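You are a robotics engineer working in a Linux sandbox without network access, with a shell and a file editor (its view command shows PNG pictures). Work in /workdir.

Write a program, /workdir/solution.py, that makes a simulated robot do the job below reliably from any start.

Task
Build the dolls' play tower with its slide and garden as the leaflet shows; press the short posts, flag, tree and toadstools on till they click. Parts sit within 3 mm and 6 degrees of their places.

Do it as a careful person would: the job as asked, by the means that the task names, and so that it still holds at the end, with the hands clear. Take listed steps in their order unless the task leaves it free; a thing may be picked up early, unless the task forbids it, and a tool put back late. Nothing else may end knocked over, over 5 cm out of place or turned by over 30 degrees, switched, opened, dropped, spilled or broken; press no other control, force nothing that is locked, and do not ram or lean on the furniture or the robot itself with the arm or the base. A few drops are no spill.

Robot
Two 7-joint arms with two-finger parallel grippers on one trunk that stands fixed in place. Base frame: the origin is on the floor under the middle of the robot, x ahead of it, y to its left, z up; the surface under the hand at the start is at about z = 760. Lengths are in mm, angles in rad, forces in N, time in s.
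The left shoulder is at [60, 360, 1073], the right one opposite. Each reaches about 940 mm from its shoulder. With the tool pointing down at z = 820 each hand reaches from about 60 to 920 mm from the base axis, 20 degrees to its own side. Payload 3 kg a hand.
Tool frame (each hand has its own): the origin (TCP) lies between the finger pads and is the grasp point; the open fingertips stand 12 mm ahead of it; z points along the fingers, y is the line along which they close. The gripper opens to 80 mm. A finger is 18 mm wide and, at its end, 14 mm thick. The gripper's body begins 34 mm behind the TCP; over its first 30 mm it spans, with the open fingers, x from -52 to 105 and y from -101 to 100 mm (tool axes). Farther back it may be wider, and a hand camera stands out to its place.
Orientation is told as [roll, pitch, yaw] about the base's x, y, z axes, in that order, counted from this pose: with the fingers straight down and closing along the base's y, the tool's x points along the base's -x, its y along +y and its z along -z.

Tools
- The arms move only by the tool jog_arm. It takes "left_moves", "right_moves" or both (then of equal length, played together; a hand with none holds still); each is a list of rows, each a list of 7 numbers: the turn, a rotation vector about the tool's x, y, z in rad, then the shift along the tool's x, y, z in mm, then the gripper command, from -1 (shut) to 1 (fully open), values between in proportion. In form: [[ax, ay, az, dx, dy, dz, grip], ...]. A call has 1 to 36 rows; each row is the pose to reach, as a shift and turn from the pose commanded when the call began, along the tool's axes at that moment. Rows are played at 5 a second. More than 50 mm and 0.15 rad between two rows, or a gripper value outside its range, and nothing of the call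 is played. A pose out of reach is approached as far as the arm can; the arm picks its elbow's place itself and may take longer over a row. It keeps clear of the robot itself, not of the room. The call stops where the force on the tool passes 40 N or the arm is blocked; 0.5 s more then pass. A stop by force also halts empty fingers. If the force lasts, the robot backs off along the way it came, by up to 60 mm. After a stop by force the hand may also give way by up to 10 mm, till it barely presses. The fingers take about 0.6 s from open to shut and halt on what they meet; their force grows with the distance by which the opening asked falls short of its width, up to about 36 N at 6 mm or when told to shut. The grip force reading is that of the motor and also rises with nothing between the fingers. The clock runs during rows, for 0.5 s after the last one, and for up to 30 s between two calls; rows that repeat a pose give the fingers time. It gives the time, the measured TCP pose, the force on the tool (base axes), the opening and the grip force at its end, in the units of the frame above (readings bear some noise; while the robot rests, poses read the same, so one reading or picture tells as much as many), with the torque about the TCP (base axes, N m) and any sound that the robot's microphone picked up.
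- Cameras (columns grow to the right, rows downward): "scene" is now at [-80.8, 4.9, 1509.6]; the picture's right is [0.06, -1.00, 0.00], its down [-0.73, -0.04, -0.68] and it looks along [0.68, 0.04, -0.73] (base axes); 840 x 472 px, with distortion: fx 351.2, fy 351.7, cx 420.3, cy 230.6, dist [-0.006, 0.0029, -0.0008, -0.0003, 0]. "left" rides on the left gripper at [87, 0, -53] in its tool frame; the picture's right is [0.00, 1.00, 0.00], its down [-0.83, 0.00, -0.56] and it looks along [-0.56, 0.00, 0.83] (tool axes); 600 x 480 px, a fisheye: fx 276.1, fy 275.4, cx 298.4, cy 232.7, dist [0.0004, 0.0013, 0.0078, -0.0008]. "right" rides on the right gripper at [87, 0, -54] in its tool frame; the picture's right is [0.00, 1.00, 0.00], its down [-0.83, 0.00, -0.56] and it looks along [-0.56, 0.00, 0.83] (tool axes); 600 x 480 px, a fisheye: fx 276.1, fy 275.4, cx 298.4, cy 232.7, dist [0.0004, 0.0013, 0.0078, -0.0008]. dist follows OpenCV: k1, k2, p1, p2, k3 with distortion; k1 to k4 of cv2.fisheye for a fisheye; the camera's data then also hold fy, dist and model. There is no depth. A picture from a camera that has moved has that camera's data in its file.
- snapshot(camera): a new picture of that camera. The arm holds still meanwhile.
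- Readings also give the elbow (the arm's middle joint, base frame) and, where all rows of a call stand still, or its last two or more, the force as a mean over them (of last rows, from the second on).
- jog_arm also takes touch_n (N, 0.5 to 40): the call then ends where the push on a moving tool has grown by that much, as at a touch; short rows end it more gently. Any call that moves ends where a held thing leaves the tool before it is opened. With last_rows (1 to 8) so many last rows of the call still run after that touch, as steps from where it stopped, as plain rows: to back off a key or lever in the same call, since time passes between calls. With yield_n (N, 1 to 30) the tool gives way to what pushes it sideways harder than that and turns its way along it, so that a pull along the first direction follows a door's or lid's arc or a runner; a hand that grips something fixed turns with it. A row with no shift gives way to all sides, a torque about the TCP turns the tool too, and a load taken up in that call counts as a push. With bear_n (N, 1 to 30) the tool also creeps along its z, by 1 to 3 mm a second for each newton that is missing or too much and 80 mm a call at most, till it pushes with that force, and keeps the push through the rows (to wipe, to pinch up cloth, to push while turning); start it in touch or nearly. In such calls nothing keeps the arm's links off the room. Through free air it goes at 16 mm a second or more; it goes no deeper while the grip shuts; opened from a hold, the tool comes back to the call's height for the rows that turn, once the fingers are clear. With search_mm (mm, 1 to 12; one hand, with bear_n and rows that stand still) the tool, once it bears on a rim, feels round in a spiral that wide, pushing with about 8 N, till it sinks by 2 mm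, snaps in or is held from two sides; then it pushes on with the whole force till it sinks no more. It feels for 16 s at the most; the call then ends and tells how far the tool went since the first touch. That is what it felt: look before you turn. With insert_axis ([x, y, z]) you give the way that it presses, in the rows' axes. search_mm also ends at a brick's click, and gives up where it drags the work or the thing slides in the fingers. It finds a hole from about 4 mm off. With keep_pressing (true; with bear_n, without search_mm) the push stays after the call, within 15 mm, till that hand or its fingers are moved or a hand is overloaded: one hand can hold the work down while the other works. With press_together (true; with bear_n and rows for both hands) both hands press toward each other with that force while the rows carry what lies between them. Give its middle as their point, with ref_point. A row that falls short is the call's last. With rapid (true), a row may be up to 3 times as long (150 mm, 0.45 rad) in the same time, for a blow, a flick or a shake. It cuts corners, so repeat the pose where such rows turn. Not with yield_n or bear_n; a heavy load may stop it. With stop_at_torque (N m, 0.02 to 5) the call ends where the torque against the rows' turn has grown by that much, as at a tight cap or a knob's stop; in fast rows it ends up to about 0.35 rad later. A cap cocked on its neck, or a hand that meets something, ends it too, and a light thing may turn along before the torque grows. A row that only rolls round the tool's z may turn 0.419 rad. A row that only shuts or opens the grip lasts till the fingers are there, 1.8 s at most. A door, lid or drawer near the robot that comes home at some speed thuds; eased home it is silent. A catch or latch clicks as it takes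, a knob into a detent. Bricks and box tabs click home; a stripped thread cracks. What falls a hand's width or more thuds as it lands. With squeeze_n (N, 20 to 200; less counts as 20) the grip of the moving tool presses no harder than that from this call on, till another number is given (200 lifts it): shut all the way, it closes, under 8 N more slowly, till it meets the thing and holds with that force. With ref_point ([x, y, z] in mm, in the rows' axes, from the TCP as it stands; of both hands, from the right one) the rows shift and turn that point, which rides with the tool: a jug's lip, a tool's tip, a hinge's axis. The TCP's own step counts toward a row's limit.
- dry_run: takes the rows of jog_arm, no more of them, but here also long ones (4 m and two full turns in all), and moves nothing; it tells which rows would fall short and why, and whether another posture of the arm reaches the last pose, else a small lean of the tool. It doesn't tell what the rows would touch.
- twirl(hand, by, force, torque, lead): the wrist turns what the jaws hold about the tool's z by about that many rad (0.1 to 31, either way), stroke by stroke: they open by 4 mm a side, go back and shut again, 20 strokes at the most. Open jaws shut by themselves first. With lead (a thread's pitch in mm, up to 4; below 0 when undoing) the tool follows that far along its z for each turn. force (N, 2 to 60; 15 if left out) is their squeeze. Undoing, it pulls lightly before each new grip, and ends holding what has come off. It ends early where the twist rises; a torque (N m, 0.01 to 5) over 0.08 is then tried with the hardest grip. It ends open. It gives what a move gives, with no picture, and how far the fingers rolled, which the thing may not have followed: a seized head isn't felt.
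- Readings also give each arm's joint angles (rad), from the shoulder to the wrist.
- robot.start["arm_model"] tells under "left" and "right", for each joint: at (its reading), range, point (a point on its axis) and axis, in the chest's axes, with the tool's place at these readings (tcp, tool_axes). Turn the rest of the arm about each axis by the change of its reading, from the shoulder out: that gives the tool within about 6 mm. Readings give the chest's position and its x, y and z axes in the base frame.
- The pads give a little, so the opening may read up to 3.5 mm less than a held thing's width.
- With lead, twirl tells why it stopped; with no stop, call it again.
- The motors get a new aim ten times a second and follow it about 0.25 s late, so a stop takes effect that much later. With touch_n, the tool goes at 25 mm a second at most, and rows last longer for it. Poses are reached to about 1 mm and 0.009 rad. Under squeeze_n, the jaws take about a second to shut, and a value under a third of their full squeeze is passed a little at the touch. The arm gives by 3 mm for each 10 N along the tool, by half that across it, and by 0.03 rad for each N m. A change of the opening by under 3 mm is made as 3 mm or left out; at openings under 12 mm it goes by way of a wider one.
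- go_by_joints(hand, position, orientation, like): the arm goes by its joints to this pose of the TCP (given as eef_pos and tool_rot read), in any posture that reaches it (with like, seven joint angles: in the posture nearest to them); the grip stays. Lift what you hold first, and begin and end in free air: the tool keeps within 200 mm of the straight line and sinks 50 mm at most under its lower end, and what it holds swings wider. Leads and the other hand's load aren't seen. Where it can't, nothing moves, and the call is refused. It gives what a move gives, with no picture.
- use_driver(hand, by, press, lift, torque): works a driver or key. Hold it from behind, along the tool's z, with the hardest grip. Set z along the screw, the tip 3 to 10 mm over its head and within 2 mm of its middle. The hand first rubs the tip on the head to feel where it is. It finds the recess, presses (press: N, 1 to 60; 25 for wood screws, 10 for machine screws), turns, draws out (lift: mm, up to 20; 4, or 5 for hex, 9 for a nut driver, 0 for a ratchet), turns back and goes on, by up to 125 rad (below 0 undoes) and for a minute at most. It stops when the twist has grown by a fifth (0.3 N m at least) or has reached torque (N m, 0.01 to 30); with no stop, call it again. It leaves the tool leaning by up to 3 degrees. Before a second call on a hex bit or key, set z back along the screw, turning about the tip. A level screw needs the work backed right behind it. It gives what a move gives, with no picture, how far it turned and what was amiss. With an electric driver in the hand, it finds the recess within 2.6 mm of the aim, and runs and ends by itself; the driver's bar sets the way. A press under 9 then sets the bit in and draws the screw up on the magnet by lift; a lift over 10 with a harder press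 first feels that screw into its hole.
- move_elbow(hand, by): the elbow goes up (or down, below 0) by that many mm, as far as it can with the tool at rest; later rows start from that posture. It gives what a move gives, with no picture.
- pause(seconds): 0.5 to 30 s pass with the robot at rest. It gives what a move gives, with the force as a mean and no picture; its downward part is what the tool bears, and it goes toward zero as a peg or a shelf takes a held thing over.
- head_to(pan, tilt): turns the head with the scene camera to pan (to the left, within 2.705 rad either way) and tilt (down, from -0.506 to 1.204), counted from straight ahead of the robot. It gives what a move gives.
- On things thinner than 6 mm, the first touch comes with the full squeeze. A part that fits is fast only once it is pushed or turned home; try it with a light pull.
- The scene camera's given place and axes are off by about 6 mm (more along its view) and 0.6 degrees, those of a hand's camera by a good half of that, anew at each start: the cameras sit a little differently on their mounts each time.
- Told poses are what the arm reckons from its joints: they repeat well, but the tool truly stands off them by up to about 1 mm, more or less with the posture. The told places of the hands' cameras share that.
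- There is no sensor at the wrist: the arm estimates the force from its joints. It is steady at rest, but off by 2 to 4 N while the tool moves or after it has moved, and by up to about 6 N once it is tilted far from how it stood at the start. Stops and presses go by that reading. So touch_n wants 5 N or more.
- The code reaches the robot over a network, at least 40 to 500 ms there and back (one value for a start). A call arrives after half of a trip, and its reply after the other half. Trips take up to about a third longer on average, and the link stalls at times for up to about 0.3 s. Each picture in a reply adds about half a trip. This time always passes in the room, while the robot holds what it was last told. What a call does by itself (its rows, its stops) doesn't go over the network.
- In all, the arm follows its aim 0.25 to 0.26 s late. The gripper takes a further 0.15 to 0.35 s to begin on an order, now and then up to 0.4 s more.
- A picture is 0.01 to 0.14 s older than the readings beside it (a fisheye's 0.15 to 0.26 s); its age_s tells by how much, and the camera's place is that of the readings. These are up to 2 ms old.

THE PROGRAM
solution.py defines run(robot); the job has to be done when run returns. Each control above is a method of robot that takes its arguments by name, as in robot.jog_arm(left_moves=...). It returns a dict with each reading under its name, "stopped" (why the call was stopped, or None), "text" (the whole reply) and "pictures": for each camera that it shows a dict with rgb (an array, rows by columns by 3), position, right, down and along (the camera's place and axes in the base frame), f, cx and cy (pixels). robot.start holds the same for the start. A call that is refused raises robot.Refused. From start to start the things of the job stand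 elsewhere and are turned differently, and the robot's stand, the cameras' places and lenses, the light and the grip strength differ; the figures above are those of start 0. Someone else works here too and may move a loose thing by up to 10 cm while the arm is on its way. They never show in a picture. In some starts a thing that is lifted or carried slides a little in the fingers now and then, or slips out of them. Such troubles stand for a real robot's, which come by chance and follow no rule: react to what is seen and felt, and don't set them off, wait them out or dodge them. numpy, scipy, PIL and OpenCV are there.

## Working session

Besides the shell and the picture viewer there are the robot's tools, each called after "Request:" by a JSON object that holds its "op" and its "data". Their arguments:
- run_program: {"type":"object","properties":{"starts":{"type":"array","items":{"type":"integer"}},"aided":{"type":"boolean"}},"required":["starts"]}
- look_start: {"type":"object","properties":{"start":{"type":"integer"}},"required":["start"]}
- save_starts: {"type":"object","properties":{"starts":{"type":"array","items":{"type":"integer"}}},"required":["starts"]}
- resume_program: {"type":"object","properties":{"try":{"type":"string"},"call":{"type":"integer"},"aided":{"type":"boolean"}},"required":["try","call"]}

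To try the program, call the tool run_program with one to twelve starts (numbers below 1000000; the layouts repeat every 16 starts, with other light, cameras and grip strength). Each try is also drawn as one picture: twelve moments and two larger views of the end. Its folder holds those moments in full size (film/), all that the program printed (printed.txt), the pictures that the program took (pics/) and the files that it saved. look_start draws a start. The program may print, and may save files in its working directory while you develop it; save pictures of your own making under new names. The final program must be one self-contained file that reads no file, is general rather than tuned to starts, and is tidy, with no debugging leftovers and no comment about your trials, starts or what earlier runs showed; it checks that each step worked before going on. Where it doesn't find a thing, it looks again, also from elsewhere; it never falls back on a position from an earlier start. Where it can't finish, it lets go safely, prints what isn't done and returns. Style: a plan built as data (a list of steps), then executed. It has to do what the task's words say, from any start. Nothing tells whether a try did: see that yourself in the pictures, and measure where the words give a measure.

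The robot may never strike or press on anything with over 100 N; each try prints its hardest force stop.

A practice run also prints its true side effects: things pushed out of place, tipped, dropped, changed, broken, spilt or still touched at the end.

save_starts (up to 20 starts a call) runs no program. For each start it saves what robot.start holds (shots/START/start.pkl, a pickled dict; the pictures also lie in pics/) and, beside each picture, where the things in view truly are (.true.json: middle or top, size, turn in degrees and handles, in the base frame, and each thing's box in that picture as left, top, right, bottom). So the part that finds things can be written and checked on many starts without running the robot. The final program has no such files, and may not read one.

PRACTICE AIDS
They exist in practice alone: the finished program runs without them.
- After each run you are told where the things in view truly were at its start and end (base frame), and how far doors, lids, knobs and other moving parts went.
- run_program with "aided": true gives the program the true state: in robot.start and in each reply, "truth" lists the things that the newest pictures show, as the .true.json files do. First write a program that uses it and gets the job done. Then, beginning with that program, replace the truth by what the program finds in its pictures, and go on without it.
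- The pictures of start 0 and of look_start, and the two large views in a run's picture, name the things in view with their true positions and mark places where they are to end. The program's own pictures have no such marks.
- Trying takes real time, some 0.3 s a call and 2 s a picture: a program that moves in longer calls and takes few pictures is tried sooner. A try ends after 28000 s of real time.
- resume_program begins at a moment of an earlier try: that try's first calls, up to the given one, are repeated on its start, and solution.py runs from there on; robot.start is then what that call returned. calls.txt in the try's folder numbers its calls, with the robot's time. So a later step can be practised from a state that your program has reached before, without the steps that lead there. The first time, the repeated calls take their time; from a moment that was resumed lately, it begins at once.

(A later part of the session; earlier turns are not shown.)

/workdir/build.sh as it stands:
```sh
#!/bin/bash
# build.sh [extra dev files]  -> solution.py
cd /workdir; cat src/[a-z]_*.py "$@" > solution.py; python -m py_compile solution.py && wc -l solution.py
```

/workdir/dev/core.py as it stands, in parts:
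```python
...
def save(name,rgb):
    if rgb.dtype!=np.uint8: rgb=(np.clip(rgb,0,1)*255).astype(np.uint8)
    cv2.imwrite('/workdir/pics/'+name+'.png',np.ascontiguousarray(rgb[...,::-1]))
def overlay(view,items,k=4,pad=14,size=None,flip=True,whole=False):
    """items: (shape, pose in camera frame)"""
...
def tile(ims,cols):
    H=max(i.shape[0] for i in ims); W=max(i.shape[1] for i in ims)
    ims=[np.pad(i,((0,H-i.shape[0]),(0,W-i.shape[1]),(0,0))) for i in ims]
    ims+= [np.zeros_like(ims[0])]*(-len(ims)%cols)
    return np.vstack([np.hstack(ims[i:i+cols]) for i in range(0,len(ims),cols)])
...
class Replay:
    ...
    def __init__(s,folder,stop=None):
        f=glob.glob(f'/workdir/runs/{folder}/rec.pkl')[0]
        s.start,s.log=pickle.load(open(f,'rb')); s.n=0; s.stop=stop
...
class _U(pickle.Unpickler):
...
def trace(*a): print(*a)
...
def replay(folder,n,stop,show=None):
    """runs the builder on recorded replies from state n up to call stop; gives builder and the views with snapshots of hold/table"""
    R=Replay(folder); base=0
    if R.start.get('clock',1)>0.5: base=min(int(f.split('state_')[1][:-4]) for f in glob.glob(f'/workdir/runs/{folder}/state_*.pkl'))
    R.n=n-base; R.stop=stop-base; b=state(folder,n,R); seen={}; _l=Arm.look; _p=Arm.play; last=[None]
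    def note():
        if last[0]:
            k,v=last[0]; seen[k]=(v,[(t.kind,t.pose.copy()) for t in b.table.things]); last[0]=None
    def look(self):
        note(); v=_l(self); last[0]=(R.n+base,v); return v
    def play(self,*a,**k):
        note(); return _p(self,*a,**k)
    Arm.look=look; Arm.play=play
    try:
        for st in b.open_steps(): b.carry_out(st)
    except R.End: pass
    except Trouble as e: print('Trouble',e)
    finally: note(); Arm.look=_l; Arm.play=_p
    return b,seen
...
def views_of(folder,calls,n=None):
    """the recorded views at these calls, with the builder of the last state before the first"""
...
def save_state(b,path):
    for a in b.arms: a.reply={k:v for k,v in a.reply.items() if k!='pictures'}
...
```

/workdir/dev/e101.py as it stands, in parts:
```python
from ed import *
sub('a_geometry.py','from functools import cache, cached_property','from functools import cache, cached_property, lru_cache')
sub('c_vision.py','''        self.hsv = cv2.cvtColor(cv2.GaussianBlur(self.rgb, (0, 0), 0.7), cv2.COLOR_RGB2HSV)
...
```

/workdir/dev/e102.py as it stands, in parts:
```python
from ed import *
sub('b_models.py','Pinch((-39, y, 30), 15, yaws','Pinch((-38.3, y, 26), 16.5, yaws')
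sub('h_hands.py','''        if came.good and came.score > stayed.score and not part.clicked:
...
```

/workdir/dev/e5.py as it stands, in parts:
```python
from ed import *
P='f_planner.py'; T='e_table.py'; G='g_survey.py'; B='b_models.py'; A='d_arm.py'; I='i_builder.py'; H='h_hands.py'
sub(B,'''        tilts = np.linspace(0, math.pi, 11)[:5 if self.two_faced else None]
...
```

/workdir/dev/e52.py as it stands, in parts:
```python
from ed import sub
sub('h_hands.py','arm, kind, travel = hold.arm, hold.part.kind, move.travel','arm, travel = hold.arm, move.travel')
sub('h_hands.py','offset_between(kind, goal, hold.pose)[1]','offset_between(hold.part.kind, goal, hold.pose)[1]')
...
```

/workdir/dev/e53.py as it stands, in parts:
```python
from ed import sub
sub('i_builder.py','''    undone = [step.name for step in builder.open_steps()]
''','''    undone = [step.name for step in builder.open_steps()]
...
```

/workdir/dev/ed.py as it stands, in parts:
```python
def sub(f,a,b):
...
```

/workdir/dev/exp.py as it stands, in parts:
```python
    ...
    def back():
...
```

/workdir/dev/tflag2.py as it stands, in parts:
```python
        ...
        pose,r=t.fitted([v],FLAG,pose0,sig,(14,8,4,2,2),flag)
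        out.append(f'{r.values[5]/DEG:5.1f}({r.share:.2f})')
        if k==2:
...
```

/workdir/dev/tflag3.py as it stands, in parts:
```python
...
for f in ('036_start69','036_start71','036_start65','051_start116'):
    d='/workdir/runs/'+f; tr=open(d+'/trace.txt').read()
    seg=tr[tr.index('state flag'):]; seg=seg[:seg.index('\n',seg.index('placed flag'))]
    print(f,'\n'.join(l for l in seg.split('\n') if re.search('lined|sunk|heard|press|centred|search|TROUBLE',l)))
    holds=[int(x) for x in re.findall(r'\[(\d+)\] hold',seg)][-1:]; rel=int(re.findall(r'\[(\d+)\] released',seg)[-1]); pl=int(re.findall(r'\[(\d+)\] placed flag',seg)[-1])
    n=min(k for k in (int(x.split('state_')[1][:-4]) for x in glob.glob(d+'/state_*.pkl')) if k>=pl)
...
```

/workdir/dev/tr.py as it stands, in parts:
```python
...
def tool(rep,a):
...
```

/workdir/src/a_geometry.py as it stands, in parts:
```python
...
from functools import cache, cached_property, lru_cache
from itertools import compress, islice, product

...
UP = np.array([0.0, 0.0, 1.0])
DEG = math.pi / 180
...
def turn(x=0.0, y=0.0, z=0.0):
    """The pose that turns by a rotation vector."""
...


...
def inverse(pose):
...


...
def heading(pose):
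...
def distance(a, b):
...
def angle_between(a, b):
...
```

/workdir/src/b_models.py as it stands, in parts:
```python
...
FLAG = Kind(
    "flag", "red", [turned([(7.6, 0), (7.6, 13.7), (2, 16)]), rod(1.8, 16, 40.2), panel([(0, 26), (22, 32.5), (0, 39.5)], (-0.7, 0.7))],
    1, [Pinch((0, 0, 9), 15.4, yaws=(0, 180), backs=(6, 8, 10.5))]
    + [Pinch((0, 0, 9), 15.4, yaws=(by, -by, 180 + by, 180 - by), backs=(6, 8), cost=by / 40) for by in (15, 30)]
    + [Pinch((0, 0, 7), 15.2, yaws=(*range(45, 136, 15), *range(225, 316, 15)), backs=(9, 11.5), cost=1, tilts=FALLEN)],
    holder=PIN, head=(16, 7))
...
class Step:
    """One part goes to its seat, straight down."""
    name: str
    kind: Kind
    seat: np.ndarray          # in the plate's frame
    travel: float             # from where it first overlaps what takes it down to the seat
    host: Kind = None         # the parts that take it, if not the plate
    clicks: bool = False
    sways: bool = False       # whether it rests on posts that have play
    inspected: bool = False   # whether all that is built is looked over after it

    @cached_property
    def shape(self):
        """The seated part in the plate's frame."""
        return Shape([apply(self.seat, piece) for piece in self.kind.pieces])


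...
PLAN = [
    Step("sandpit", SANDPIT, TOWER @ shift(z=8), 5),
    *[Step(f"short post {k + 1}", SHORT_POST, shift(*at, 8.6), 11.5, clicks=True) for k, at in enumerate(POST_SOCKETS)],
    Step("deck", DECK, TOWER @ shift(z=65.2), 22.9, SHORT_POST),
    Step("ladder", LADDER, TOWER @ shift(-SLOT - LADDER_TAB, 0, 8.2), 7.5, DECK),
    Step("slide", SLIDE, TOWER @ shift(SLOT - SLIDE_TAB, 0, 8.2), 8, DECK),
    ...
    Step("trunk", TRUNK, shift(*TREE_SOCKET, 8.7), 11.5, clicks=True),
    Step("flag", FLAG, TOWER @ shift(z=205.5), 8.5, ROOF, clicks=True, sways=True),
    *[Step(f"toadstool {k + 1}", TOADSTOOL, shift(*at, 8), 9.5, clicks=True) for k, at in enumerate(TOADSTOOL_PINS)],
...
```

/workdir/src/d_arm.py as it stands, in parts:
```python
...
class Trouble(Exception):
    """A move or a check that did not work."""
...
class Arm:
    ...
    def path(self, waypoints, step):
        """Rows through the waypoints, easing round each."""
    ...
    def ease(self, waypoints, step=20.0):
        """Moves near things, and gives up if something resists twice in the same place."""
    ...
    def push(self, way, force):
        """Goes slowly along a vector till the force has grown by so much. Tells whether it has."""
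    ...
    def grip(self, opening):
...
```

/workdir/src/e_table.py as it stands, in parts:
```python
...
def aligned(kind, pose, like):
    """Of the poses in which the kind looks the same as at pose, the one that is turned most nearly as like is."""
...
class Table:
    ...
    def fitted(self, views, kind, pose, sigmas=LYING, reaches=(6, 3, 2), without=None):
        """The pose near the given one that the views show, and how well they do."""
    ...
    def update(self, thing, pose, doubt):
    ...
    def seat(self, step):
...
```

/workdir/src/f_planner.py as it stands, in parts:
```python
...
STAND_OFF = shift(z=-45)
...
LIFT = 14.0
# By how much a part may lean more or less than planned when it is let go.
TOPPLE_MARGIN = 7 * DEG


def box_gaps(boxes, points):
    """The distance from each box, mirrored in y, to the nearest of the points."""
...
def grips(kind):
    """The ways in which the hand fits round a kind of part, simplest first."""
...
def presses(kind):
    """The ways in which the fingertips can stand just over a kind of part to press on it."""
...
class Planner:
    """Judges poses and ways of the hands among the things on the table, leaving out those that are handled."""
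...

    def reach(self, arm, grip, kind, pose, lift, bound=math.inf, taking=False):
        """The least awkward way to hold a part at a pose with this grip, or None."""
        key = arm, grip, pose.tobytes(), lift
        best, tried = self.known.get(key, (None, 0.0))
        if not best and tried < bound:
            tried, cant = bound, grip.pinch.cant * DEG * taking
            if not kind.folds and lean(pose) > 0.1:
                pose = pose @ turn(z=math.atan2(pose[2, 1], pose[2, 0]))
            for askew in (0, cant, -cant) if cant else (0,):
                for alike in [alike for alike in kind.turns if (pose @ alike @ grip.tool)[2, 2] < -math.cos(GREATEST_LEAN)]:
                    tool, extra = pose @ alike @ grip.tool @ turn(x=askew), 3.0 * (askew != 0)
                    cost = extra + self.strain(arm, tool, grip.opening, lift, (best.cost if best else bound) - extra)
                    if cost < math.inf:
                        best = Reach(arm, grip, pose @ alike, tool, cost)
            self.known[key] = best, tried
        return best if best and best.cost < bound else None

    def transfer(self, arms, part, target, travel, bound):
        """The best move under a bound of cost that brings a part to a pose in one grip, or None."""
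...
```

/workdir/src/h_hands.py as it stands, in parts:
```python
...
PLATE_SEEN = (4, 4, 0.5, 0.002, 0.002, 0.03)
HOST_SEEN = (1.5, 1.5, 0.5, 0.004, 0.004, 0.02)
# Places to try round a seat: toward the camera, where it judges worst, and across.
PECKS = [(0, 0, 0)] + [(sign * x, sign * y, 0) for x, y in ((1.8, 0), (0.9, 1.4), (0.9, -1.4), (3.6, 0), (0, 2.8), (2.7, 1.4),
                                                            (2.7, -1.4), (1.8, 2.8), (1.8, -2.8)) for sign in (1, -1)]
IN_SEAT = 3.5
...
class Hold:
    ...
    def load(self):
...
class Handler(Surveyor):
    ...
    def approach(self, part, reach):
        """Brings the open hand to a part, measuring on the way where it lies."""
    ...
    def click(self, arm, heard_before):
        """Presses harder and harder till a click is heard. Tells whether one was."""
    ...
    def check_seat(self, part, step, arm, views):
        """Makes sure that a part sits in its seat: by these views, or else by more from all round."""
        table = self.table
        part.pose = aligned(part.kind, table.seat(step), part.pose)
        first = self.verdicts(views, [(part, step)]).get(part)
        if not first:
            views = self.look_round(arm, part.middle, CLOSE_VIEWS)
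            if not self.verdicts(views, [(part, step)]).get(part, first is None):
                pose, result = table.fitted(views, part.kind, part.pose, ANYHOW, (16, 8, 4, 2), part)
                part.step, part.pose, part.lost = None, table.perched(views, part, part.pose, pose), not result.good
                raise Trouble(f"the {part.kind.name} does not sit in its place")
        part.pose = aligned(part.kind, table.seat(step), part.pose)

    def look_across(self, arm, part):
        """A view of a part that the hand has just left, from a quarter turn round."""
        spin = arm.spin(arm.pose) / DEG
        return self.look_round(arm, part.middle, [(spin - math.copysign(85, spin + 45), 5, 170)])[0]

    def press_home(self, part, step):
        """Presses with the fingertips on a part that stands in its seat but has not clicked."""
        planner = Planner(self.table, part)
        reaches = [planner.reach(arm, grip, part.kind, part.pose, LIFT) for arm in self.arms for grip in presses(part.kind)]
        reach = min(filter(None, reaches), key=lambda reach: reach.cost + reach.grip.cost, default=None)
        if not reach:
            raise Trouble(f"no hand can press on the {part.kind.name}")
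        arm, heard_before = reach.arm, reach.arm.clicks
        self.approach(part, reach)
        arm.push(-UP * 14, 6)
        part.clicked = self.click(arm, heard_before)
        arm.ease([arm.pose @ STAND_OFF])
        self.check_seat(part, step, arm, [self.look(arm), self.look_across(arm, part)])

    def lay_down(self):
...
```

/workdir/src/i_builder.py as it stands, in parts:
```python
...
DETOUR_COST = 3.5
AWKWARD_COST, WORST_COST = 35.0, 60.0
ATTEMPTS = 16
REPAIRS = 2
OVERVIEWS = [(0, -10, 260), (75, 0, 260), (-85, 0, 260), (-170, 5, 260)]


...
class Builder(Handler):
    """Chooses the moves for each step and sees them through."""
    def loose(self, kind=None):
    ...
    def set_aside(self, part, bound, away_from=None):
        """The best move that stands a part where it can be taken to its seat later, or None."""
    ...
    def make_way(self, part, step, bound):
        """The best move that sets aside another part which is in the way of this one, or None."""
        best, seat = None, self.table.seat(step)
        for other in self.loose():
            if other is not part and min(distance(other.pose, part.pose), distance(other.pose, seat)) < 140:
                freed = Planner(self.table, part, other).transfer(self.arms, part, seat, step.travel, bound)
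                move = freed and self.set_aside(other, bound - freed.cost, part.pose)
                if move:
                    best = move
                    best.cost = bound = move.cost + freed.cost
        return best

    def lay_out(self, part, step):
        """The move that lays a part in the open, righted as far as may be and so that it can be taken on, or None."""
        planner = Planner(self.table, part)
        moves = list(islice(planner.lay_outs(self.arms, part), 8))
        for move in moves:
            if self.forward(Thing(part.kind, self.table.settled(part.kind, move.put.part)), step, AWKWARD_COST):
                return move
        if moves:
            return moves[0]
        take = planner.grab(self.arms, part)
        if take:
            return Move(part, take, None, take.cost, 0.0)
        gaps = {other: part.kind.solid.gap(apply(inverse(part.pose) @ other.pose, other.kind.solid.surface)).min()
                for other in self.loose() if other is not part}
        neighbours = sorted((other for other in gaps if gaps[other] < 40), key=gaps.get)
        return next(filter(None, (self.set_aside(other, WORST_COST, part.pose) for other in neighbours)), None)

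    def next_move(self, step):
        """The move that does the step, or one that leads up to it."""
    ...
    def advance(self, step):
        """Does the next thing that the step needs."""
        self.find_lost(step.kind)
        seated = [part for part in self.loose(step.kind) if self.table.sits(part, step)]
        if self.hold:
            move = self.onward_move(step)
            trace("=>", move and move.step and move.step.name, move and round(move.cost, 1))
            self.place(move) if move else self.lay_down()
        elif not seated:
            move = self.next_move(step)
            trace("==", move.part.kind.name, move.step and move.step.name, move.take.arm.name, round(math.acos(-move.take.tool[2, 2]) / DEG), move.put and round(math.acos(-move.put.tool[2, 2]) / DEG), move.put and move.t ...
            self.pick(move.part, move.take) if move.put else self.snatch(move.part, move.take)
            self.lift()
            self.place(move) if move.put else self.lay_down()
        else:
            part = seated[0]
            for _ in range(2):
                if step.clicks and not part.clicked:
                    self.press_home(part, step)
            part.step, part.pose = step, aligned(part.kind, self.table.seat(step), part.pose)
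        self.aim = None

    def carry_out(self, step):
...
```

View /workdir/pics/v.png

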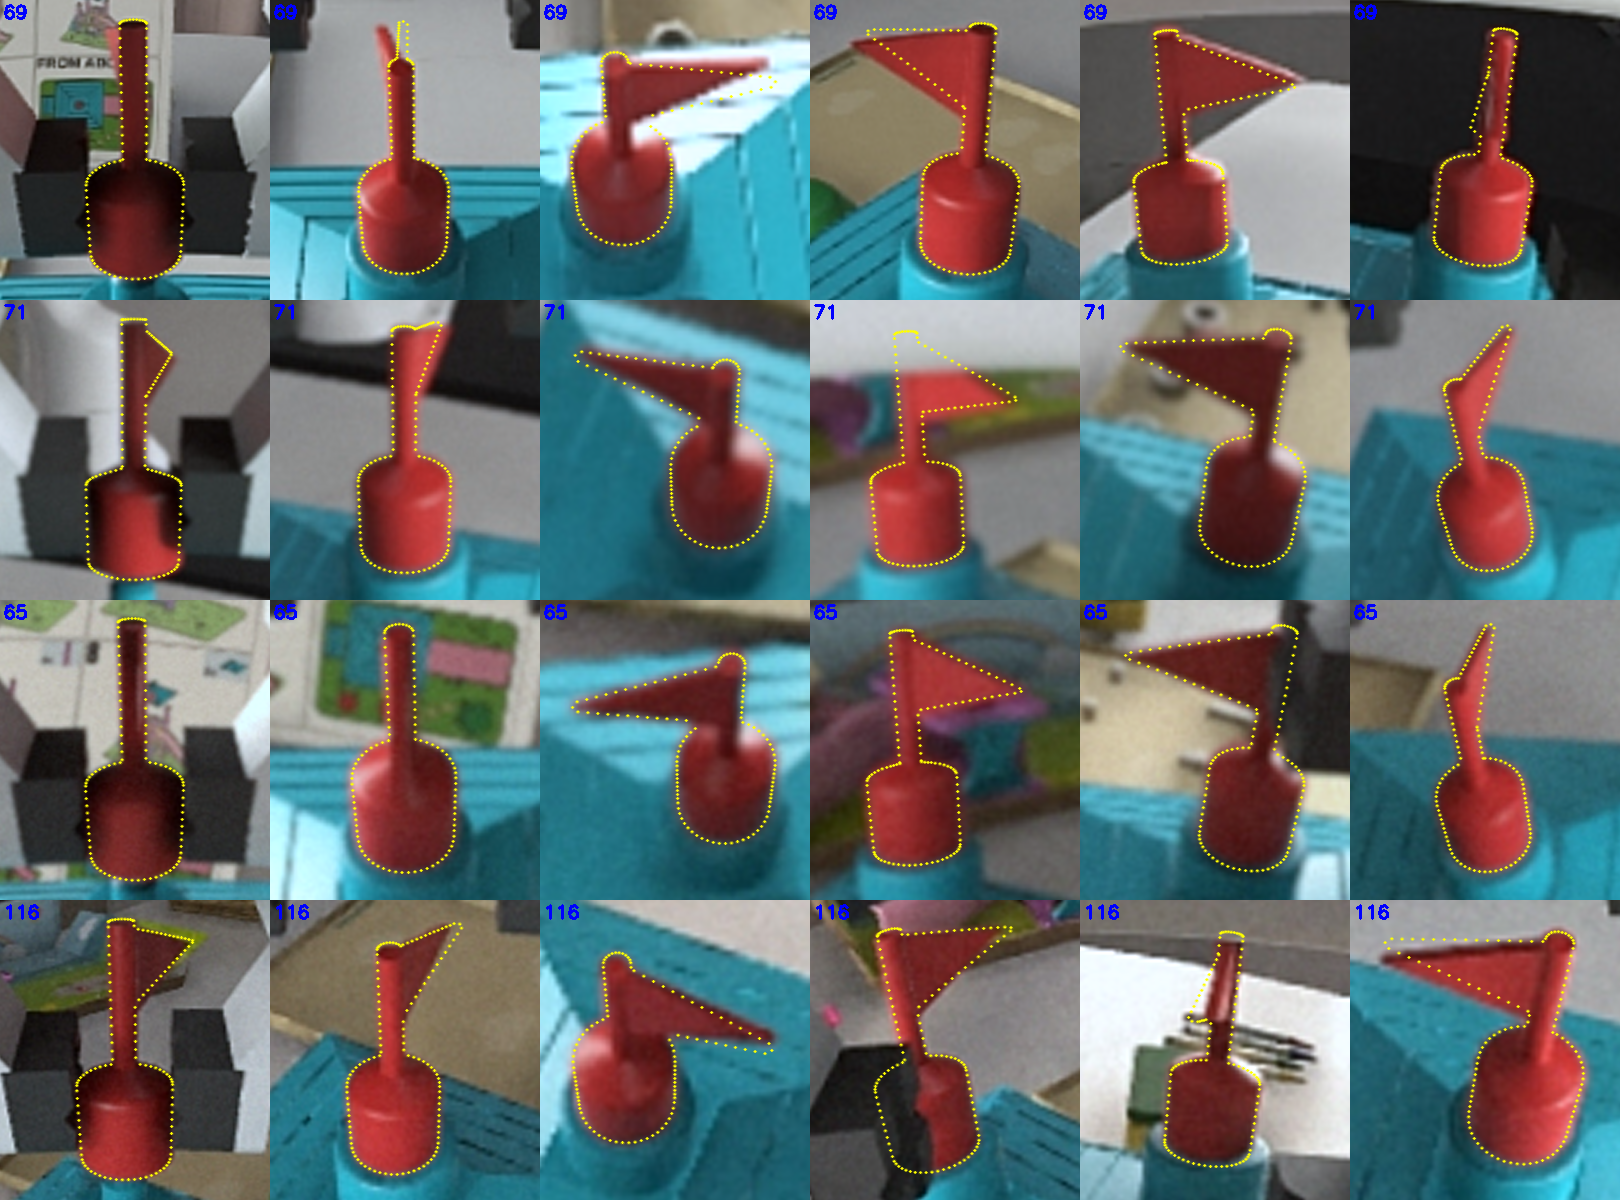

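```bash
cd /workdir/dev && cat > tflag4.py <<'EOF'
from core import *
import re,core
core.trace=lambda *a:None
for d in sorted(glob.glob('/workdir/runs/0*_start*')):
    f=os.path.basename(d)
    if f[:3]<'024' or not os.path.exists(d+'/rec.pkl') or not os.path.exists(d+'/trace.txt'): continue
    tr=open(d+'/trace.txt').read()
    if 'placed flag' not in tr or 'state flag' not in tr: continue
    try:
        seg=tr[tr.index('state flag'):]; seg=seg[:seg.index('\n',seg.index('placed flag'))]
        seg=seg[seg.rindex('=='):]
        hold=int(re.findall(r'\[(\d+)\] hold',seg)[-1]); rel=int(re.findall(r'\[(\d+)\] released',seg)[-1]); pl=int(re.findall(r'\[(\d+)\] placed flag',seg)[-1])
        n=min(k for k in (int(x.split('state_')[1][:-4]) for x in glob.glob(d+'/state_*.pkl')) if k>=pl)
        b,views=views_of(f,[hold,rel,pl],n)
        t=b.table; flag=[p for p in t.parts if p.kind is FLAG][0]; seat=t.seat(flag.step)
        out=[]
        for v in views[1:]:
            pose,r=t.fitted([v],FLAG,seat,(3,3,3,.02,.02,.3),(14,8,4,2,2),flag); out.append(f'{r.values[5]/DEG:5.1f}')
        c=re.findall(r'centred \[(.*?)\]',seg); c=(np.array(c[0].split(),float)@views[0].tool[:3,:3])[:2] if c else None
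        ev=''.join({'sunk':'s','heard':'!','pressed':'p','search':'F','lined':'l'}.get(l.split()[1],'') for l in seg.split('\n') if len(l.split())>1)
        print(f'{f:14}',*out,f'{ev:10}',c,re.findall(r'sunk (\[.*?\] \[.*?\])',seg)[-1],seg.split('\n')[0][13:28])
    except Exception as e: print(f,repr(e))
EOF
timeout 570 python tflag4.py
```

```text
026_start49      3.2   0.9 l!s        [ 0.93 -1.67] [0.61 0.88 0.66] [ 0.8 -0.3 -1. ] right 0 0 (0, 0
026_start50      0.4   1.4 l!s        [1.91 1.47] [-0.45  0.75  0.08] [0.7 2.2 1.8] right 0 0 (0, 0
026_start51      0.2   1.0 l!s        None [ 0.13  0.19 -0.44] [-0.3  0.1  1.9] right 8 8 (0, 0
026_start53     -0.2  -1.2 l!s        [ 1.74 -0.62] [0.89 0.53 0.09] [-0.5  0.7  2.1] right 0 0 (0, 0
026_start54     -0.3   0.5 l!s        [ 0.31 -0.99] [ 0.28  0.63 -0.88] [ 1.4 -1.6  1.4] right 8 8 (0, 0
026_start57      0.9  -0.2 l!s        [ 1.83 -1.92] [ 1.16  0.88 -0.38] [0.1 1.3 2.2] right 16 16 (0,
027_start52      0.1   1.1 l!s        None [0.46 0.1  0.7 ] [ 1.  -0.8 -1.3] right 8 8 (0, 0
027_start55     -2.3   0.3 lsslslslsls!s [ 2.37 -0.51] [-1.18 -1.38 -0.23] [ 0.9 -0.5  2.3] right 8 8 (0, 0
027_start58      0.5   2.2 ls!p       [ 0.04 -1.34] [ 0.43 -0.07  0.54] [ 0.5 -0.2  0.1] left 16 16 (0, 
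027_start60      0.5  -0.1 l!s        [ 0.83 -1.3 ] [-0.02 -0.    0.36] [-0.5 -1.1  3.8] right 0 0 (0, 0
027_start64      1.5   1.9 l!s        None [ 0.01 -0.65  0.75] [-0.3  1.4  1.2] left 0 0 (0, 0,
027_start68     -0.4   0.3 l!s        [ 0.93 -0.74] [ 0.22  0.4  -1.02] [1.3 2.3 2. ] right 8 8 (0, 0
027_start78      0.2   0.5 ls!p       [0.94 1.13] [0.54 0.96 1.13] [-1.8  2.   2. ] right 0 0 (0, 0
030_start67     -0.5   0.0 l!s        [-0.73 -1.05] [0.33 0.6  0.36] [1.1 1.  1. ] right 16 16 (0,
030_start75     -0.7  -0.7 l!s        [-0.19 -1.27] [-0.2   0.7   0.47] [ 0.2 -0.1  1.1] right 0 0 (0, 0
030_start77      0.8   1.3 l!s        [-0.94 -2.86] [-0.1   0.61 -0.02] [ 2.5 -1.8  1.2] right 40 40 (0,
030_start84     -0.6   0.5 ls!p       None [-0.23  0.43  0.88] [ 0.9 -0.9  1.9] right 8 8 (0, 0
030_start90      0.7   0.2 l!s        None [-0.44  0.2  -0.1 ] [-2.2  0.5  2.4] left 8 8 (0, 0,
030_start95      0.5   1.9 l!s        None [-0.02  0.43 -0.64] [-1.9  0.4  1. ] right 16 16 (0,
033_start100     0.2   1.1 l!s        None [ 0.52 -0.03 -0.03] [-0.5 -0.8 -0.2] right 8 8 (0, 0
033_start110    -0.0  -0.4 l!s        None [-0.13 -0.83 -0.45] [-0.1  1.2  1.5] left 0 0 (0, 0,
033_start111    -0.2   0.6 l!s        [ 0.68 -1.32] [-0.01  1.69  0.45] [-0.4 -0.8 -0.1] right 16 16 (0,
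033_start66      0.1   1.1 ls!s       [0.52 2.08] [0.46 0.27 0.02] [ 0.7 -2.4  0.7] right 0 0 (0, 0
033_start70      0.4   0.3 l!s        None [0.73 0.61 0.4 ] [-1.8 -1.3  2.2] right 8 8 (0, 0
033_start73     -0.9   2.3 l!s        [-0.99  0.63] [0.49 0.36 0.53] [ 0.1 -1.6  0.5] right 8 8 (0, 0
033_start92      0.1  -2.0 l!s        [ 0.83 -1.35] [0.24 0.06 0.76] [-0.7  0.2  3.4] right 0 0 (0, 0
036_start104    -0.6  -1.9 ls!p       None [ 0.81 -0.59  1.24] [1.8 2.  2.3] left 0 0 (0, 0,
036_start106     0.1  -1.3 l!s        [1.26 0.1 ] [ 0.44  0.22 -0.14] [ 0.3 -0.7  0.8] left 8 8 (0, 0,
036_start65      3.9   1.6 l!s        [ 1.03 -1.92] [ 0.92  0.46 -0.15] [ 0.5 -1.6  2.8] right 0 0 (0, 0
036_start69     10.0   8.6 l!s        [ 1.   -1.84] [0.33 0.08 0.13] [ 0.7 -0.3  0.7] right 0 0 (0, 0
036_start71     -5.9  -2.3 ls!s       [1.   0.39] [ 0.39 -0.56 -0.01] [ 1.1 -0.9  0.4] right 16 16 (0,
036_start83     -0.6  -0.0 l!s        [-2.59 -1.1 ] [-1.01  0.15  0.03] [-1.2  0.   2.2] right 8 8 (0, 0
036_start91     -0.0  -1.6 l!s        None [-0.02  0.13  1.14] [0.  2.8 0.4] right 8 8 (0, 0
051_start109     0.4   1.6 l!s        [1.28 0.41] [-0.81  0.48  0.13] [ 0.5 -0.6  0. ] right 8 8 (0, 0
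051_start116     4.2   4.9 l!s        [-1.41  0.01] [-1.    1.28  1.87] [1.9 0.5 0.1] right 8 8 (0, 0
051_start126     0.5   0.3 l!s        [-0.19  1.1 ] [-0.93 -0.51 -0.11] [ 0.8  0.6 -0.2] right 0 0 (0, 0
051_start76     -0.5  -2.3 l!s        [-0.22 -1.28] [0.41 0.37 0.65] [ 1.  -0.3 -1.6] right 0 0 (0, 0
051_start82      0.5  -1.9 l!s        [-0.55  2.64] [1.53 0.34 0.82] [-0.8 -1.3  1.2] left 8 8 (0, 0,
051_start86     -0.1   0.5 ls!p       None [0.4  0.47 1.1 ] [0.1 0.2 2.5] right 8 8 (0, 0
051_start89     -0.8   0.4 ls!s       [2.12 0.55] [-0.82  0.12 -0.24] [ 0.9 -0.7  0.4] right 8 8 (0, 0
051_start96     -0.9  -0.2 l!s        [ 1.48 -0.67] [ 0.7  -0.49  0.21] [ 0.2 -1.2  1.8] left 0 0 (0, 0,
```

```bash
cd /workdir/dev && cat exp.py | head -40; grep -n "WORST_COST\|AWKWARD_COST" ../src/*.py; cat > e54.py <<'EOF'
from ed import sub
sub('a_geometry.py','from itertools import compress, islice, product','from itertools import combinations, compress, islice, product')
sub('b_models.py','''    inspected: bool = False ''','''    swivels: bool = False     # whether it has to point one way but can turn on its pin
    inspected: bool = False ''')
sub('b_models.py','ROOF, clicks=True, sways=True)','ROOF, clicks=True, sways=True, swivels=True)')
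sub('f_planner.py','''TOPPLE_MARGIN = 7 * DEG
''','''TOPPLE_MARGIN = 7 * DEG
# The cost from which a move is awkward, and that from which it is not made.
AWKWARD_COST, WORST_COST = 35.0, 60.0
''')
sub('i_builder.py','''AWKWARD_COST, WORST_COST = 35.0, 60.0
''','')
sub('f_planner.py','def reach(self, arm, grip, kind, pose, lift, bound=math.inf, taking=False):','def reach(self, arm, grip, kind, pose, lift, bound=WORST_COST, taking=False):')
sub('i_builder.py','''        """The best move that sets aside another part which is in the way of this one, or None."""
        best, seat = None, self.table.seat(step)
        for other in self.loose():
            if other is not part and min(distance(other.pose, part.pose), distance(other.pose, seat)) < 140:
                freed = Planner(self.table, part, other).transfer(self.arms, part, seat, step.travel, bound)
                move = freed and self.set_aside(other, bound - freed.cost, part.pose)
                if move:
                    best = move
                    best.cost = bound = move.cost + freed.cost
        return best
''','''        """The best move that sets aside another part which is in the way of this one, alone or with a second, or None."""
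        best, seat = None, self.table.seat(step)
        near = [other for other in self.loose()
                if other is not part and min(distance(other.pose, part.pose), distance(other.pose, seat)) < 140]
        aside = cache(lambda other: self.set_aside(other, bound, part.pose))
        for extra, size in ((0, 1), (3 * DETOUR_COST, 2)):
            for group in combinations(near, size):
                freed = Planner(self.table, part, *group).transfer(self.arms, part, seat, step.travel, bound - extra)
                if freed and all(map(aside, group)):
                    moves = sorted(map(aside, group), key=lambda move: move.cost)
                    cost = extra + freed.cost + sum(move.cost for move in moves)
                    if cost < bound:
                        best, bound = replace(moves[0], cost=cost), cost
        return best
''')
sub('i_builder.py','if gaps[other] < 40)','if gaps[other] < 60)')
sub('i_builder.py','''                    self.press_home(part, step)
''','''                    self.press_home(part, step)
                if step.swivels and angle_between(part.pose, self.table.seat(step)) > ASKEW:
                    self.straighten(part, step)
''')
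sub('i_builder.py','''REPAIRS = 2
''','''REPAIRS = 2
ASKEW = 3.5 * DEG
''')
sub('h_hands.py','''HOST_SEEN = (1.5, 1.5, 0.5, 0.004, 0.004, 0.02)
''','''HOST_SEEN = (1.5, 1.5, 0.5, 0.004, 0.004, 0.02)
# How far a part that can turn on its pin may show from its seat.
SWIVELLED = (3, 3, 3, 0.02, 0.02, 0.3)
''')
sub('h_hands.py','''                raise Trouble(f"the {part.kind.name} does not sit in its place")
        part.pose = aligned(part.kind, table.seat(step), part.pose)
''','''                raise Trouble(f"the {part.kind.name} does not sit in its place")
        part.pose = aligned(part.kind, table.seat(step), part.pose)
        if step.swivels:
            fits = [table.fitted([view], part.kind, part.pose, SWIVELLED, (14, 8, 4, 2, 2), part)[1] for view in views]
            trace("twist", [(round(r.values[5] / DEG, 1), round(r.share, 2)) for r in fits])
            part.pose = part.pose @ turn(z=np.mean([result.values[5] for result in fits if result.sure] or [0]))
''')
sub('h_hands.py','''    def press_home(self, part, step):
        """Presses with the fingertips on a part that stands in its seat but has not clicked."""
        planner = Planner(self.table, part)
        reaches = [planner.reach(arm, grip, part.kind, part.pose, LIFT) for arm in self.arms for grip in presses(part.kind)]
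        reach = min(filter(None, reaches), key=lambda reach: reach.cost + reach.grip.cost, default=None)
        if not reach:
            raise Trouble(f"no hand can press on the {part.kind.name}")
        arm, heard_before = reach.arm, reach.arm.clicks
        self.approach(part, reach)
        arm.push(-UP * 14, 6)
        part.clicked = self.click(arm, heard_before)
        arm.ease([arm.pose @ STAND_OFF])
        self.check_seat(part, step, arm, [self.look(arm), self.look_across(arm, part)])
''','''    def return_to(self, part, ways):
        """Brings a hand to a seated part in the best of these grips. Gives the arm."""
        planner = Planner(self.table, part)
        reaches = [planner.reach(arm, grip, part.kind, part.pose, LIFT) for arm in self.arms for grip in ways]
        reach = min(filter(None, reaches), key=lambda reach: reach.cost + reach.grip.cost, default=None)
        if not reach:
            raise Trouble(f"no hand can get at the {part.kind.name}")
        self.approach(part, reach)
        return reach.arm

    def leave(self, part, step, arm):
        arm.ease([arm.pose @ STAND_OFF])
        self.check_seat(part, step, arm, [self.look(arm), self.look_across(arm, part)])

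    def press_home(self, part, step):
        """Presses with the fingertips on a part that stands in its seat but has not clicked."""
        arm = self.return_to(part, presses(part.kind))
        heard_before = arm.clicks
        arm.push(-UP * 14, 6)
        part.clicked = self.click(arm, heard_before)
        self.leave(part, step, arm)

    def straighten(self, part, step):
        """Pinches a part that has turned on its pin, and turns it back."""
        twist = heading(inverse(part.pose) @ self.table.seat(step))
        arm = self.return_to(part, grips(part.kind))
        opening = arm.opening
        arm.grip(0)
        arm.ease([part.pose @ turn(z=twist) @ inverse(part.pose) @ arm.pose])
        trace("turned", twist / DEG, heading(inverse(part.pose) @ self.table.seat(step)) / DEG, arm.force, arm.reply[arm.name + "_wrist_torque"])
        arm.grip(opening)
        self.leave(part, step, arm)
''')
EOF
python e54.py; grep -n "\.reach(" ../src/*.py; grep -n "state flag\|state toadstool 1\|placed flag" ../runs/036_start69/trace.txt; cat > t105c.py <<'EOF'
from core import *
import core
b=Builder.__new__(Builder); b.__dict__.update(core._U(open('/tmp/s105.pkl','rb')).load())
t=b.table
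for k in range(3):
    t0=time.time(); m=b.next_move(PLAN[0]); print(m.part.kind.name,m.step and m.step.name,m.cost,m.take.cost,time.time()-t0)
    if m.step: break
    m.part.pose=m.put.part
EOF
python t105c.py
```

```text
def run(robot):
    r=_R[0]=_Rec(robot); r.base=_CFG['call']
    b=Builder.__new__(Builder); b.__dict__.update(_U(open(_CFG['state'],'rb')).load())
    for a in b.arms: a.robot=r; a._read(robot.start)
    arm=b.arms[1]; home=arm.pose; arm.opening=0.0; ims=[]
    def say(t): print(t,(arm.pose-home)[:3,3],arm.force,arm.width,np.array(arm.reply['right_wrist_torque']),(arm.reply['stopped'] or '')[:0])
    def shot():
        v=arm.look(); im=(np.clip(v.rgb,0,1)*255).astype(np.uint8)[::-1,::-1][40:340,170:430]; ims.append(im); return v
    def stuck():
        arm.move([shift(z=45)@home],20); shot(); w=arm.opening; arm.grip(0); s=arm.width>5; print('   STUCK' if s else '   FREE'); return s
    def back():
        arm.move([shift(z=20)@home],10); arm.push(-UP*26,6); say('back')
    def down(f,mm=7): arm.push(-UP*mm,f); say(f'down {f}')
    def go(p,f=9): arm.touch(arm.path([p],1.5),f); say('go')
    def rows(items):
        out=[]
        for p,g in items:
            arm.opening=g; out+=arm._rows([p])
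        arm._order(r.jog_arm,right_moves=out); say('rows')
    try:
        for name in _CFG['exp']:
            print('==',name[40:100]); exec(name); shot()
            if not stuck(): break
            back()
    except Exception as e: print(_tb.format_exc())
    cv2.imwrite('exp.png',np.hstack(ims)[...,::-1])
../src/i_builder.py:6:AWKWARD_COST, WORST_COST = 35.0, 60.0
../src/i_builder.py:70:            if self.forward(Thing(part.kind, self.table.settled(part.kind, move.put.part)), step, AWKWARD_COST):
../src/i_builder.py:80:        return next(filter(None, (self.set_aside(other, WORST_COST, part.pose) for other in neighbours)), None)
../src/i_builder.py:84:        best, bound, parts = None, WORST_COST, self.in_the_way(step)
../src/i_builder.py:87:                move = self.set_aside(part, AWKWARD_COST, self.table.seat(step)) or self.lay_out(part, self.next_step(part.kind))
../src/i_builder.py:97:            if bound > AWKWARD_COST and (not best or lean(part.pose) > 0.1 and not part.laid_out):
../src/i_builder.py:108:        part, best, bound = hold.part, None, WORST_COST
../src/f_planner.py:193:                take = self.reach(arm, grip, part.kind, part.pose, lift, bound - grip.cost, taking=True)
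../src/f_planner.py:194:                put = take and self.reach(arm, grip, part.kind, target, travel + LIFT, bound - grip.cost - take.cost)
../src/f_planner.py:205:                take = self.reach(arm, grip, kind, part.pose, self.table.depth(part) + LIFT, taking=True)
../src/h_hands.py:353:        reaches = [planner.reach(arm, grip, part.kind, part.pose, LIFT) for arm in self.arms for grip in ways]
../src/i_builder.py:118:            put = planner.reach(hold.arm, grip, part.kind, goal, travel + LIFT, bound - cost)
351:[454] state flag
372:[474] placed flag [-0.25  1.41  0.03] [-0.32 -0.13  0.89] 0.76 0.96 229 plate [628.51 -27.97 760.  ]
373:[474] state toadstool 1
441:[552] placed flag [-0.16  0.53 -0.07] [-0.24  0.02  0.13] 0.63 0.97 372 plate [628.22 -28.9  760.  ]
ladder None 27.61191100846555 0.37024042908080707 5.244913816452026
slide None 15.624243943799243 4.195230973990173 2.7217557430267334
sandpit sandpit 6.727160788172229 1.424800614317829 0.8704123497009277
```

```bash
cd /workdir && for f in runs/0[2-5]*/trace.txt; do grep -H "==" $f | awk '{c=$NF; if (c+0>56) print}'; done; cat dev/drop.py | head -40
```

```text
runs/020_start31/trace.txt:[493] == deck None left 47 8 (0, 34, 4) 60.9
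runs/020_start31/trace.txt:[571] == deck None left 0 0 (0, 34, 4) 57.5
runs/020_start31/trace.txt:[621] == deck None left 0 0 (0, 34, 4) 56.7
runs/020_start31/trace.txt:[646] == deck None left 0 0 (0, 34, 4) 57.2
runs/020_start31/trace.txt:[821] == deck None left 0 0 (0, 34, 4) 56.2
runs/023_start43/trace.txt:[775] == toadstool None right 36 28 (0, 0, 18) 57.8


# dev only: drops parts on purpose and skips clicks
_D={}
def _setup(b):
    if not _D:
        rnd=np.random.default_rng(int(abs(_R[0].start['left_eef_pos'][0]*10+np.asarray(_R[0].start['pictures']['left']['rgb']).sum()))+_CFG.get('seed',0))
        kinds=[_KINDS[k] for k in _CFG.get('kinds',[k.name for k,_ in KIT])]
        chosen=[kinds[i] for i in rnd.permutation(len(kinds))[:_CFG.get('drops',0)]]
        _D['drop']={[s for s in PLAN if s.kind is k][rnd.integers(sum(s.kind is k for s in PLAN))].name:rnd.uniform(0.05,0.95) for k in chosen}
        cl=[s.name for s in PLAN if s.clicks]
        _D['noclick']={cl[i] for i in rnd.permutation(len(cl))[:_CFG.get('noclick',0)]}
        print('DROPS',{k:round(v,2) for k,v in _D['drop'].items()},'NOCLICK',_D['noclick'])
_travel=Surveyor.travel
def _dropping(self,arm,goal):
    hold=self.hold
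    if hold and hold.arm is arm and self.aim:
        _setup(self); step=self.open_steps()[0]
        if step.name in _D['drop'] and step.kind is hold.part.kind:
            f=_D['drop'].pop(step.name)
            poses=arm.path(Planner(self.table,hold.part).route(arm,goal,hold.width,hold.load),30)
            arm.play(poses[:max(int(f*len(poses)),1)]); trace('DROP',step.name,hold.pose[:3,3])
            arm.grip(80); arm.grip(0)
            raise Trouble('the held thing left the tool (emulated)')
    return _travel(self,arm,goal)
Surveyor.travel=_dropping
_click=Handler.click
def _noclick(self,arm,before):
    _setup(self); step=self.open_steps()[0]
    if step.name in _D['noclick']:
        _D['noclick'].discard(step.name); trace('NOCLICK',step.name); return arm.clicks>before
    return _click(self,arm,before)
Handler.click=_noclick
```

```bash
cd /workdir/dev && cat > mk69.py <<'EOF'
from core import *
b,views=views_of('036_start69',[472,474],474)
t=b.table; flag=[p for p in t.parts if p.kind is FLAG][0]; step=flag.step; flag.step=None
b.check_seat(flag,step,views[0].arm,views)
print(angle_between(flag.pose,t.seat(step))/DEG,flag.clicked)
os.makedirs('/workdir/dev/st',exist_ok=True); save_state(b,'/workdir/dev/st/state_474.pkl')
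EOF
python mk69.py; sed -n 468,476p ../runs/036_start69/calls.txt; echo '{"state":"/workdir/dev/st/state_474.pkl","until":"toadstool 1","skip_inspect":true}' > cfg.json; cd ..; ./build.sh dev/rec.py
```

```text
plate [-0.02 -0.   -0.04] [ 0.   -0.02  0.01] 0.93 648
placed flag [-0.22  1.45 -0.08] [-0.36 -0.16  1.25] 0.75 0.96 224 plate [628.5  -27.98 760.  ]
twist [(np.float64(10.0), np.float64(0.94)), (np.float64(8.6), np.float64(0.93))]
9.262636683681594 True
468 1006.2 s jog_arm
469 1007.8 s jog_arm
470 1009.0 s jog_arm
471 1011.8 s jog_arm
472 1011.9 s snapshot
473 1016.0 s jog_arm
474 1016.1 s snapshot
475 1025.4 s jog_arm
476 1025.5 s snapshot
2710 solution.py
```

Request:
{"op": "resume_program", "data": {"try": "036_start69", "call": 474}}

```text
start 69: the program ran to its end; ended at 1062 s after 24 calls; force stops 0; side effects: none; picture: runs/055_start69/film.png
truly, at the start (base frame, mm): tower lawn plate middle [630.0, -26.0, 770.0], turned 2.0 degrees; toy sandpit middle [819.0, -310.0, 773.0], turned -84.0 degrees; tall post middle [651.0, 247.0, 808.0], turned -89.0 degrees; tall post middle [652.0, 203.0, 808.0], turned -89.0 degrees; tall post middle [653.0, 159.0, 808.0], turned -89.0 degrees; tall post middle [653.0, 115.0, 808.0], turned -89.0 degrees; tower deck middle [740.0, 213.0, 776.0], turned -89.0 degrees; slide chute middle [903.0, -256.0, 804.0], turned -84.0 degrees; toy ladder middle [809.0, -220.0, 804.0], turned 96.0 degrees; toy railing middle [741.0, 119.0, 787.0], turned 1.0 degrees; toy railing middle [879.0, 121.0, 787.0], turned 1.0 degrees; tower roof middle [878.0, 213.0, 794.0], turned -89.0 degrees; short post middle [606.0, 246.0, 804.0], turned -89.0 degrees; short post middle [607.0, 202.0,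 804.0], turned -89.0 degrees; short post middle [608.0, 158.0, 804.0], turned -89.0 degrees; short post middle [608.0, 114.0, 804.0], turned -89.0 degrees
truly, at the end (base frame, mm): tower lawn plate middle [629.0, -27.0, 770.0], turned 2.0 degrees; toy sandpit middle [590.0, -6.0, 777.0], turned -178.0 degrees; tall post middle [629.0, 35.0, 878.0], turned -180.0 degrees; tall post middle [549.0, 32.0, 878.0], turned -76.0 degrees; tall post middle [552.0, -47.0, 878.0], turned -83.0 degrees; tall post middle [632.0, -45.0, 878.0], turned 3.0 degrees; tower deck middle [591.0, -6.0, 829.0], turned 2.0 degrees; slide chute middle [692.0, -1.0, 808.0], turned 3.0 degrees; toy ladder middle [528.0, -9.0, 808.0], turned -178.0 degrees; toy railing middle [592.0, -49.0, 847.0], turned -178.0 degrees; toy railing middle [589.0, 36.0, 847.0], turned -177.0 degrees; tower roof middle [590.0, -6.0, 944.0], turned -88.0 degrees; short post middle [629.0, 35.0, 809.0], turned -146.0 degrees; short post middle [632.0, -45.0, 809.0], turned -12.0 degrees; short post middle [549.0, 32.0, 809.0], turned -72.0 degrees; short post middle [552.0, -48.0, 809.0], turned -72.0 degrees
calls 24 real s 67 cpu s 5
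```

```bash
cd /workdir && cat runs/055_start69/trace.txt; cd dev; cat > tflag5.py <<'EOF'
from core import *
f=sys.argv[1]; n=int(sys.argv[2])
R=Replay(f); snaps=[k+1+n for k,(nm,_,_) in enumerate(R.log) if nm=='snapshot']
b,views=views_of(f,snaps,n)
t=b.table; flag=[p for p in t.parts if p.kind is FLAG][0]; ims=[]; seat=t.seat([s for s in PLAN if s.kind is FLAG][0])
for c,v in zip(snaps,views):
    pose,r=t.fitted([v],FLAG,seat,(3,3,3,.01,.01,.001),(14,8,4,2,2),flag)
    im=overlay(v,[(FLAG.looks[0][0],inverse(v.pose)@pose)],size=(300,330),pad=25); cv2.putText(im,f'{c}',(3,18),0,.6,(0,0,255),2); ims.append(im)
save('v',tile(ims,4))
EOF
python tflag5.py 055_start69 474
```

```text
[474] state flag
[478] part [-0.23  1.1   0.09 -0.    0.    0.01] 0.93 0.97 332
[481] turned -9.262636683681595 -9.579548298834867 [-1.3 -0.6  2. ] [-0.13, -0.04, 0.01]
[486] plate [0.18 0.29 0.04] [ 0.   -0.    0.02] 0.91 623
[486] placed flag [-0.36  0.72  0.91] [-0.33 -0.35  1.67] 0.81 0.93 301 plate [628.68 -27.68 760.  ]
[486] twist [(np.float64(9.8), np.float64(0.95)), (np.float64(8.0), np.float64(0.93))]
[490] part [-0.24  0.53  0.15 -0.    0.    0.01] 0.93 0.96 332
[493] turned -8.907366442319647 -9.385663657958935 [-0.2 -0.5  3.9] [-0.06, 0.06, 0.08]
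[498] plate [-0.13 -0.29 -0.09] [ 0.01 -0.01 -0.02] 0.92 643
[498] placed flag [-0.45  0.94  0.64] [-0.41 -0.2   1.17] 0.75 0.94 278 plate [628.55 -27.97 760.  ]
[498] twist [(np.float64(9.8), np.float64(0.93)), (np.float64(9.3), np.float64(0.94))]
```

```bash
cd /workdir/dev && python - <<'EOF'
from core import *
R=Replay('055_start69')
for k,(nm,kw,rep) in enumerate(R.log):
    if nm!='snapshot': print(k+475,nm,list(kw),rep['right_eef_pos'],np.array(rep['right_tool_rot'])/DEG,rep['right_width'],rep['right_grip_force'],rep['right_ft_force'],rep['right_wrist_torque'],rep.get('heard'),rep['stopped'])
EOF
```

```text
475 jog_arm ['right_moves'] [590.0, -7.8, 1085.4] [ 0.17  0.   11.23] 26.7 0.0 [-0.4, -0.4, 0.9] [-0.13, 0.01, 0.07] None None
477 jog_arm ['right_moves', 'touch_n'] [590.0, -7.8, 1025.6] [-0.29  0.11 11.29] 26.7 0.0 [0.9, -1.9, 2.8] [0.08, 0.17, 0.08] None None
479 jog_arm ['right_moves', 'touch_n'] [590.3, -6.4, 980.6] [ 0.17  0.   11.8 ] 26.7 0.0 [-0.6, -0.2, -0.3] [-0.07, 0.0, 0.09] None None
480 jog_arm ['right_moves'] [590.3, -6.4, 980.7] [ 0.17 -0.11 11.8 ] 15.1 30.5 [-0.6, -0.3, -0.2] [-0.08, -0.02, 0.09] None None
481 jog_arm ['right_moves', 'touch_n'] [590.4, -6.6, 981.5] [ 0.23 -0.06  2.86] 15.1 31.2 [-1.3, -0.6, 2.0] [-0.13, -0.04, 0.01] None None
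482 jog_arm ['right_moves'] [590.4, -6.6, 980.4] [0.23 0.   2.41] 26.1 0.0 [-1.0, -0.7, 0.7] [-0.11, -0.04, 0.04] None None
483 jog_arm ['right_moves', 'touch_n'] [589.9, -6.7, 1025.8] [0.23 0.   2.41] 26.1 0.0 [-1.8, -0.4, -0.2] [-0.11, -0.12, 0.09] None None
485 jog_arm ['right_moves'] [595.6, -5.1, 1072.7] [-0.11  5.21 87.49] 26.1 0.0 [0.2, -2.8, 0.7] [0.13, 0.16, 0.02] None None
487 jog_arm ['right_moves'] [591.1, -6.8, 1085.3] [ 0.    0.11 11.  ] 26.1 0.1 [-0.5, -0.9, 0.6] [-0.05, 0.0, 0.02] None None
489 jog_arm ['right_moves', 'touch_n'] [591.2, -6.9, 1026.0] [ 0.    0.11 11.12] 26.1 0.1 [-1.2, -1.6, 1.1] [0.07, -0.09, 0.16] None None
491 jog_arm ['right_moves', 'touch_n'] [590.0, -6.8, 979.4] [-0.11 -0.11 11.57] 26.1 0.0 [0.1, -1.6, 0.4] [0.03, 0.04, 0.08] None None
492 jog_arm ['right_moves'] [589.9, -6.7, 980.6] [-0.11 -0.11 11.57] 15.1 31.7 [-0.1, -2.0, 2.0] [0.06, 0.01, 0.04] None None
493 jog_arm ['right_moves', 'touch_n'] [590.2, -7.1, 981.3] [ 0.   -0.23  2.58] 15.1 30.7 [-0.2, -0.5, 3.9] [-0.06, 0.06, 0.08] None None
494 jog_arm ['right_moves'] [590.2, -7.3, 980.0] [ 0.   -0.23  2.58] 26.1 0.1 [0.6, 0.5, 1.2] [-0.19, 0.1, 0.04] None None
495 jog_arm ['right_moves', 'touch_n'] [589.6, -7.2, 1025.5] [ 0.   -0.23  2.58] 26.1 0.1 [0.0, 0.3, 0.8] [-0.17, -0.02, -0.08] None None
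497 jog_arm ['right_moves'] [596.2, -6.2, 1072.6] [ 0.    4.98 87.2 ] 26.1 0.1 [-1.3, -1.5, 0.2] [0.02, -0.05, -0.01] None None
```

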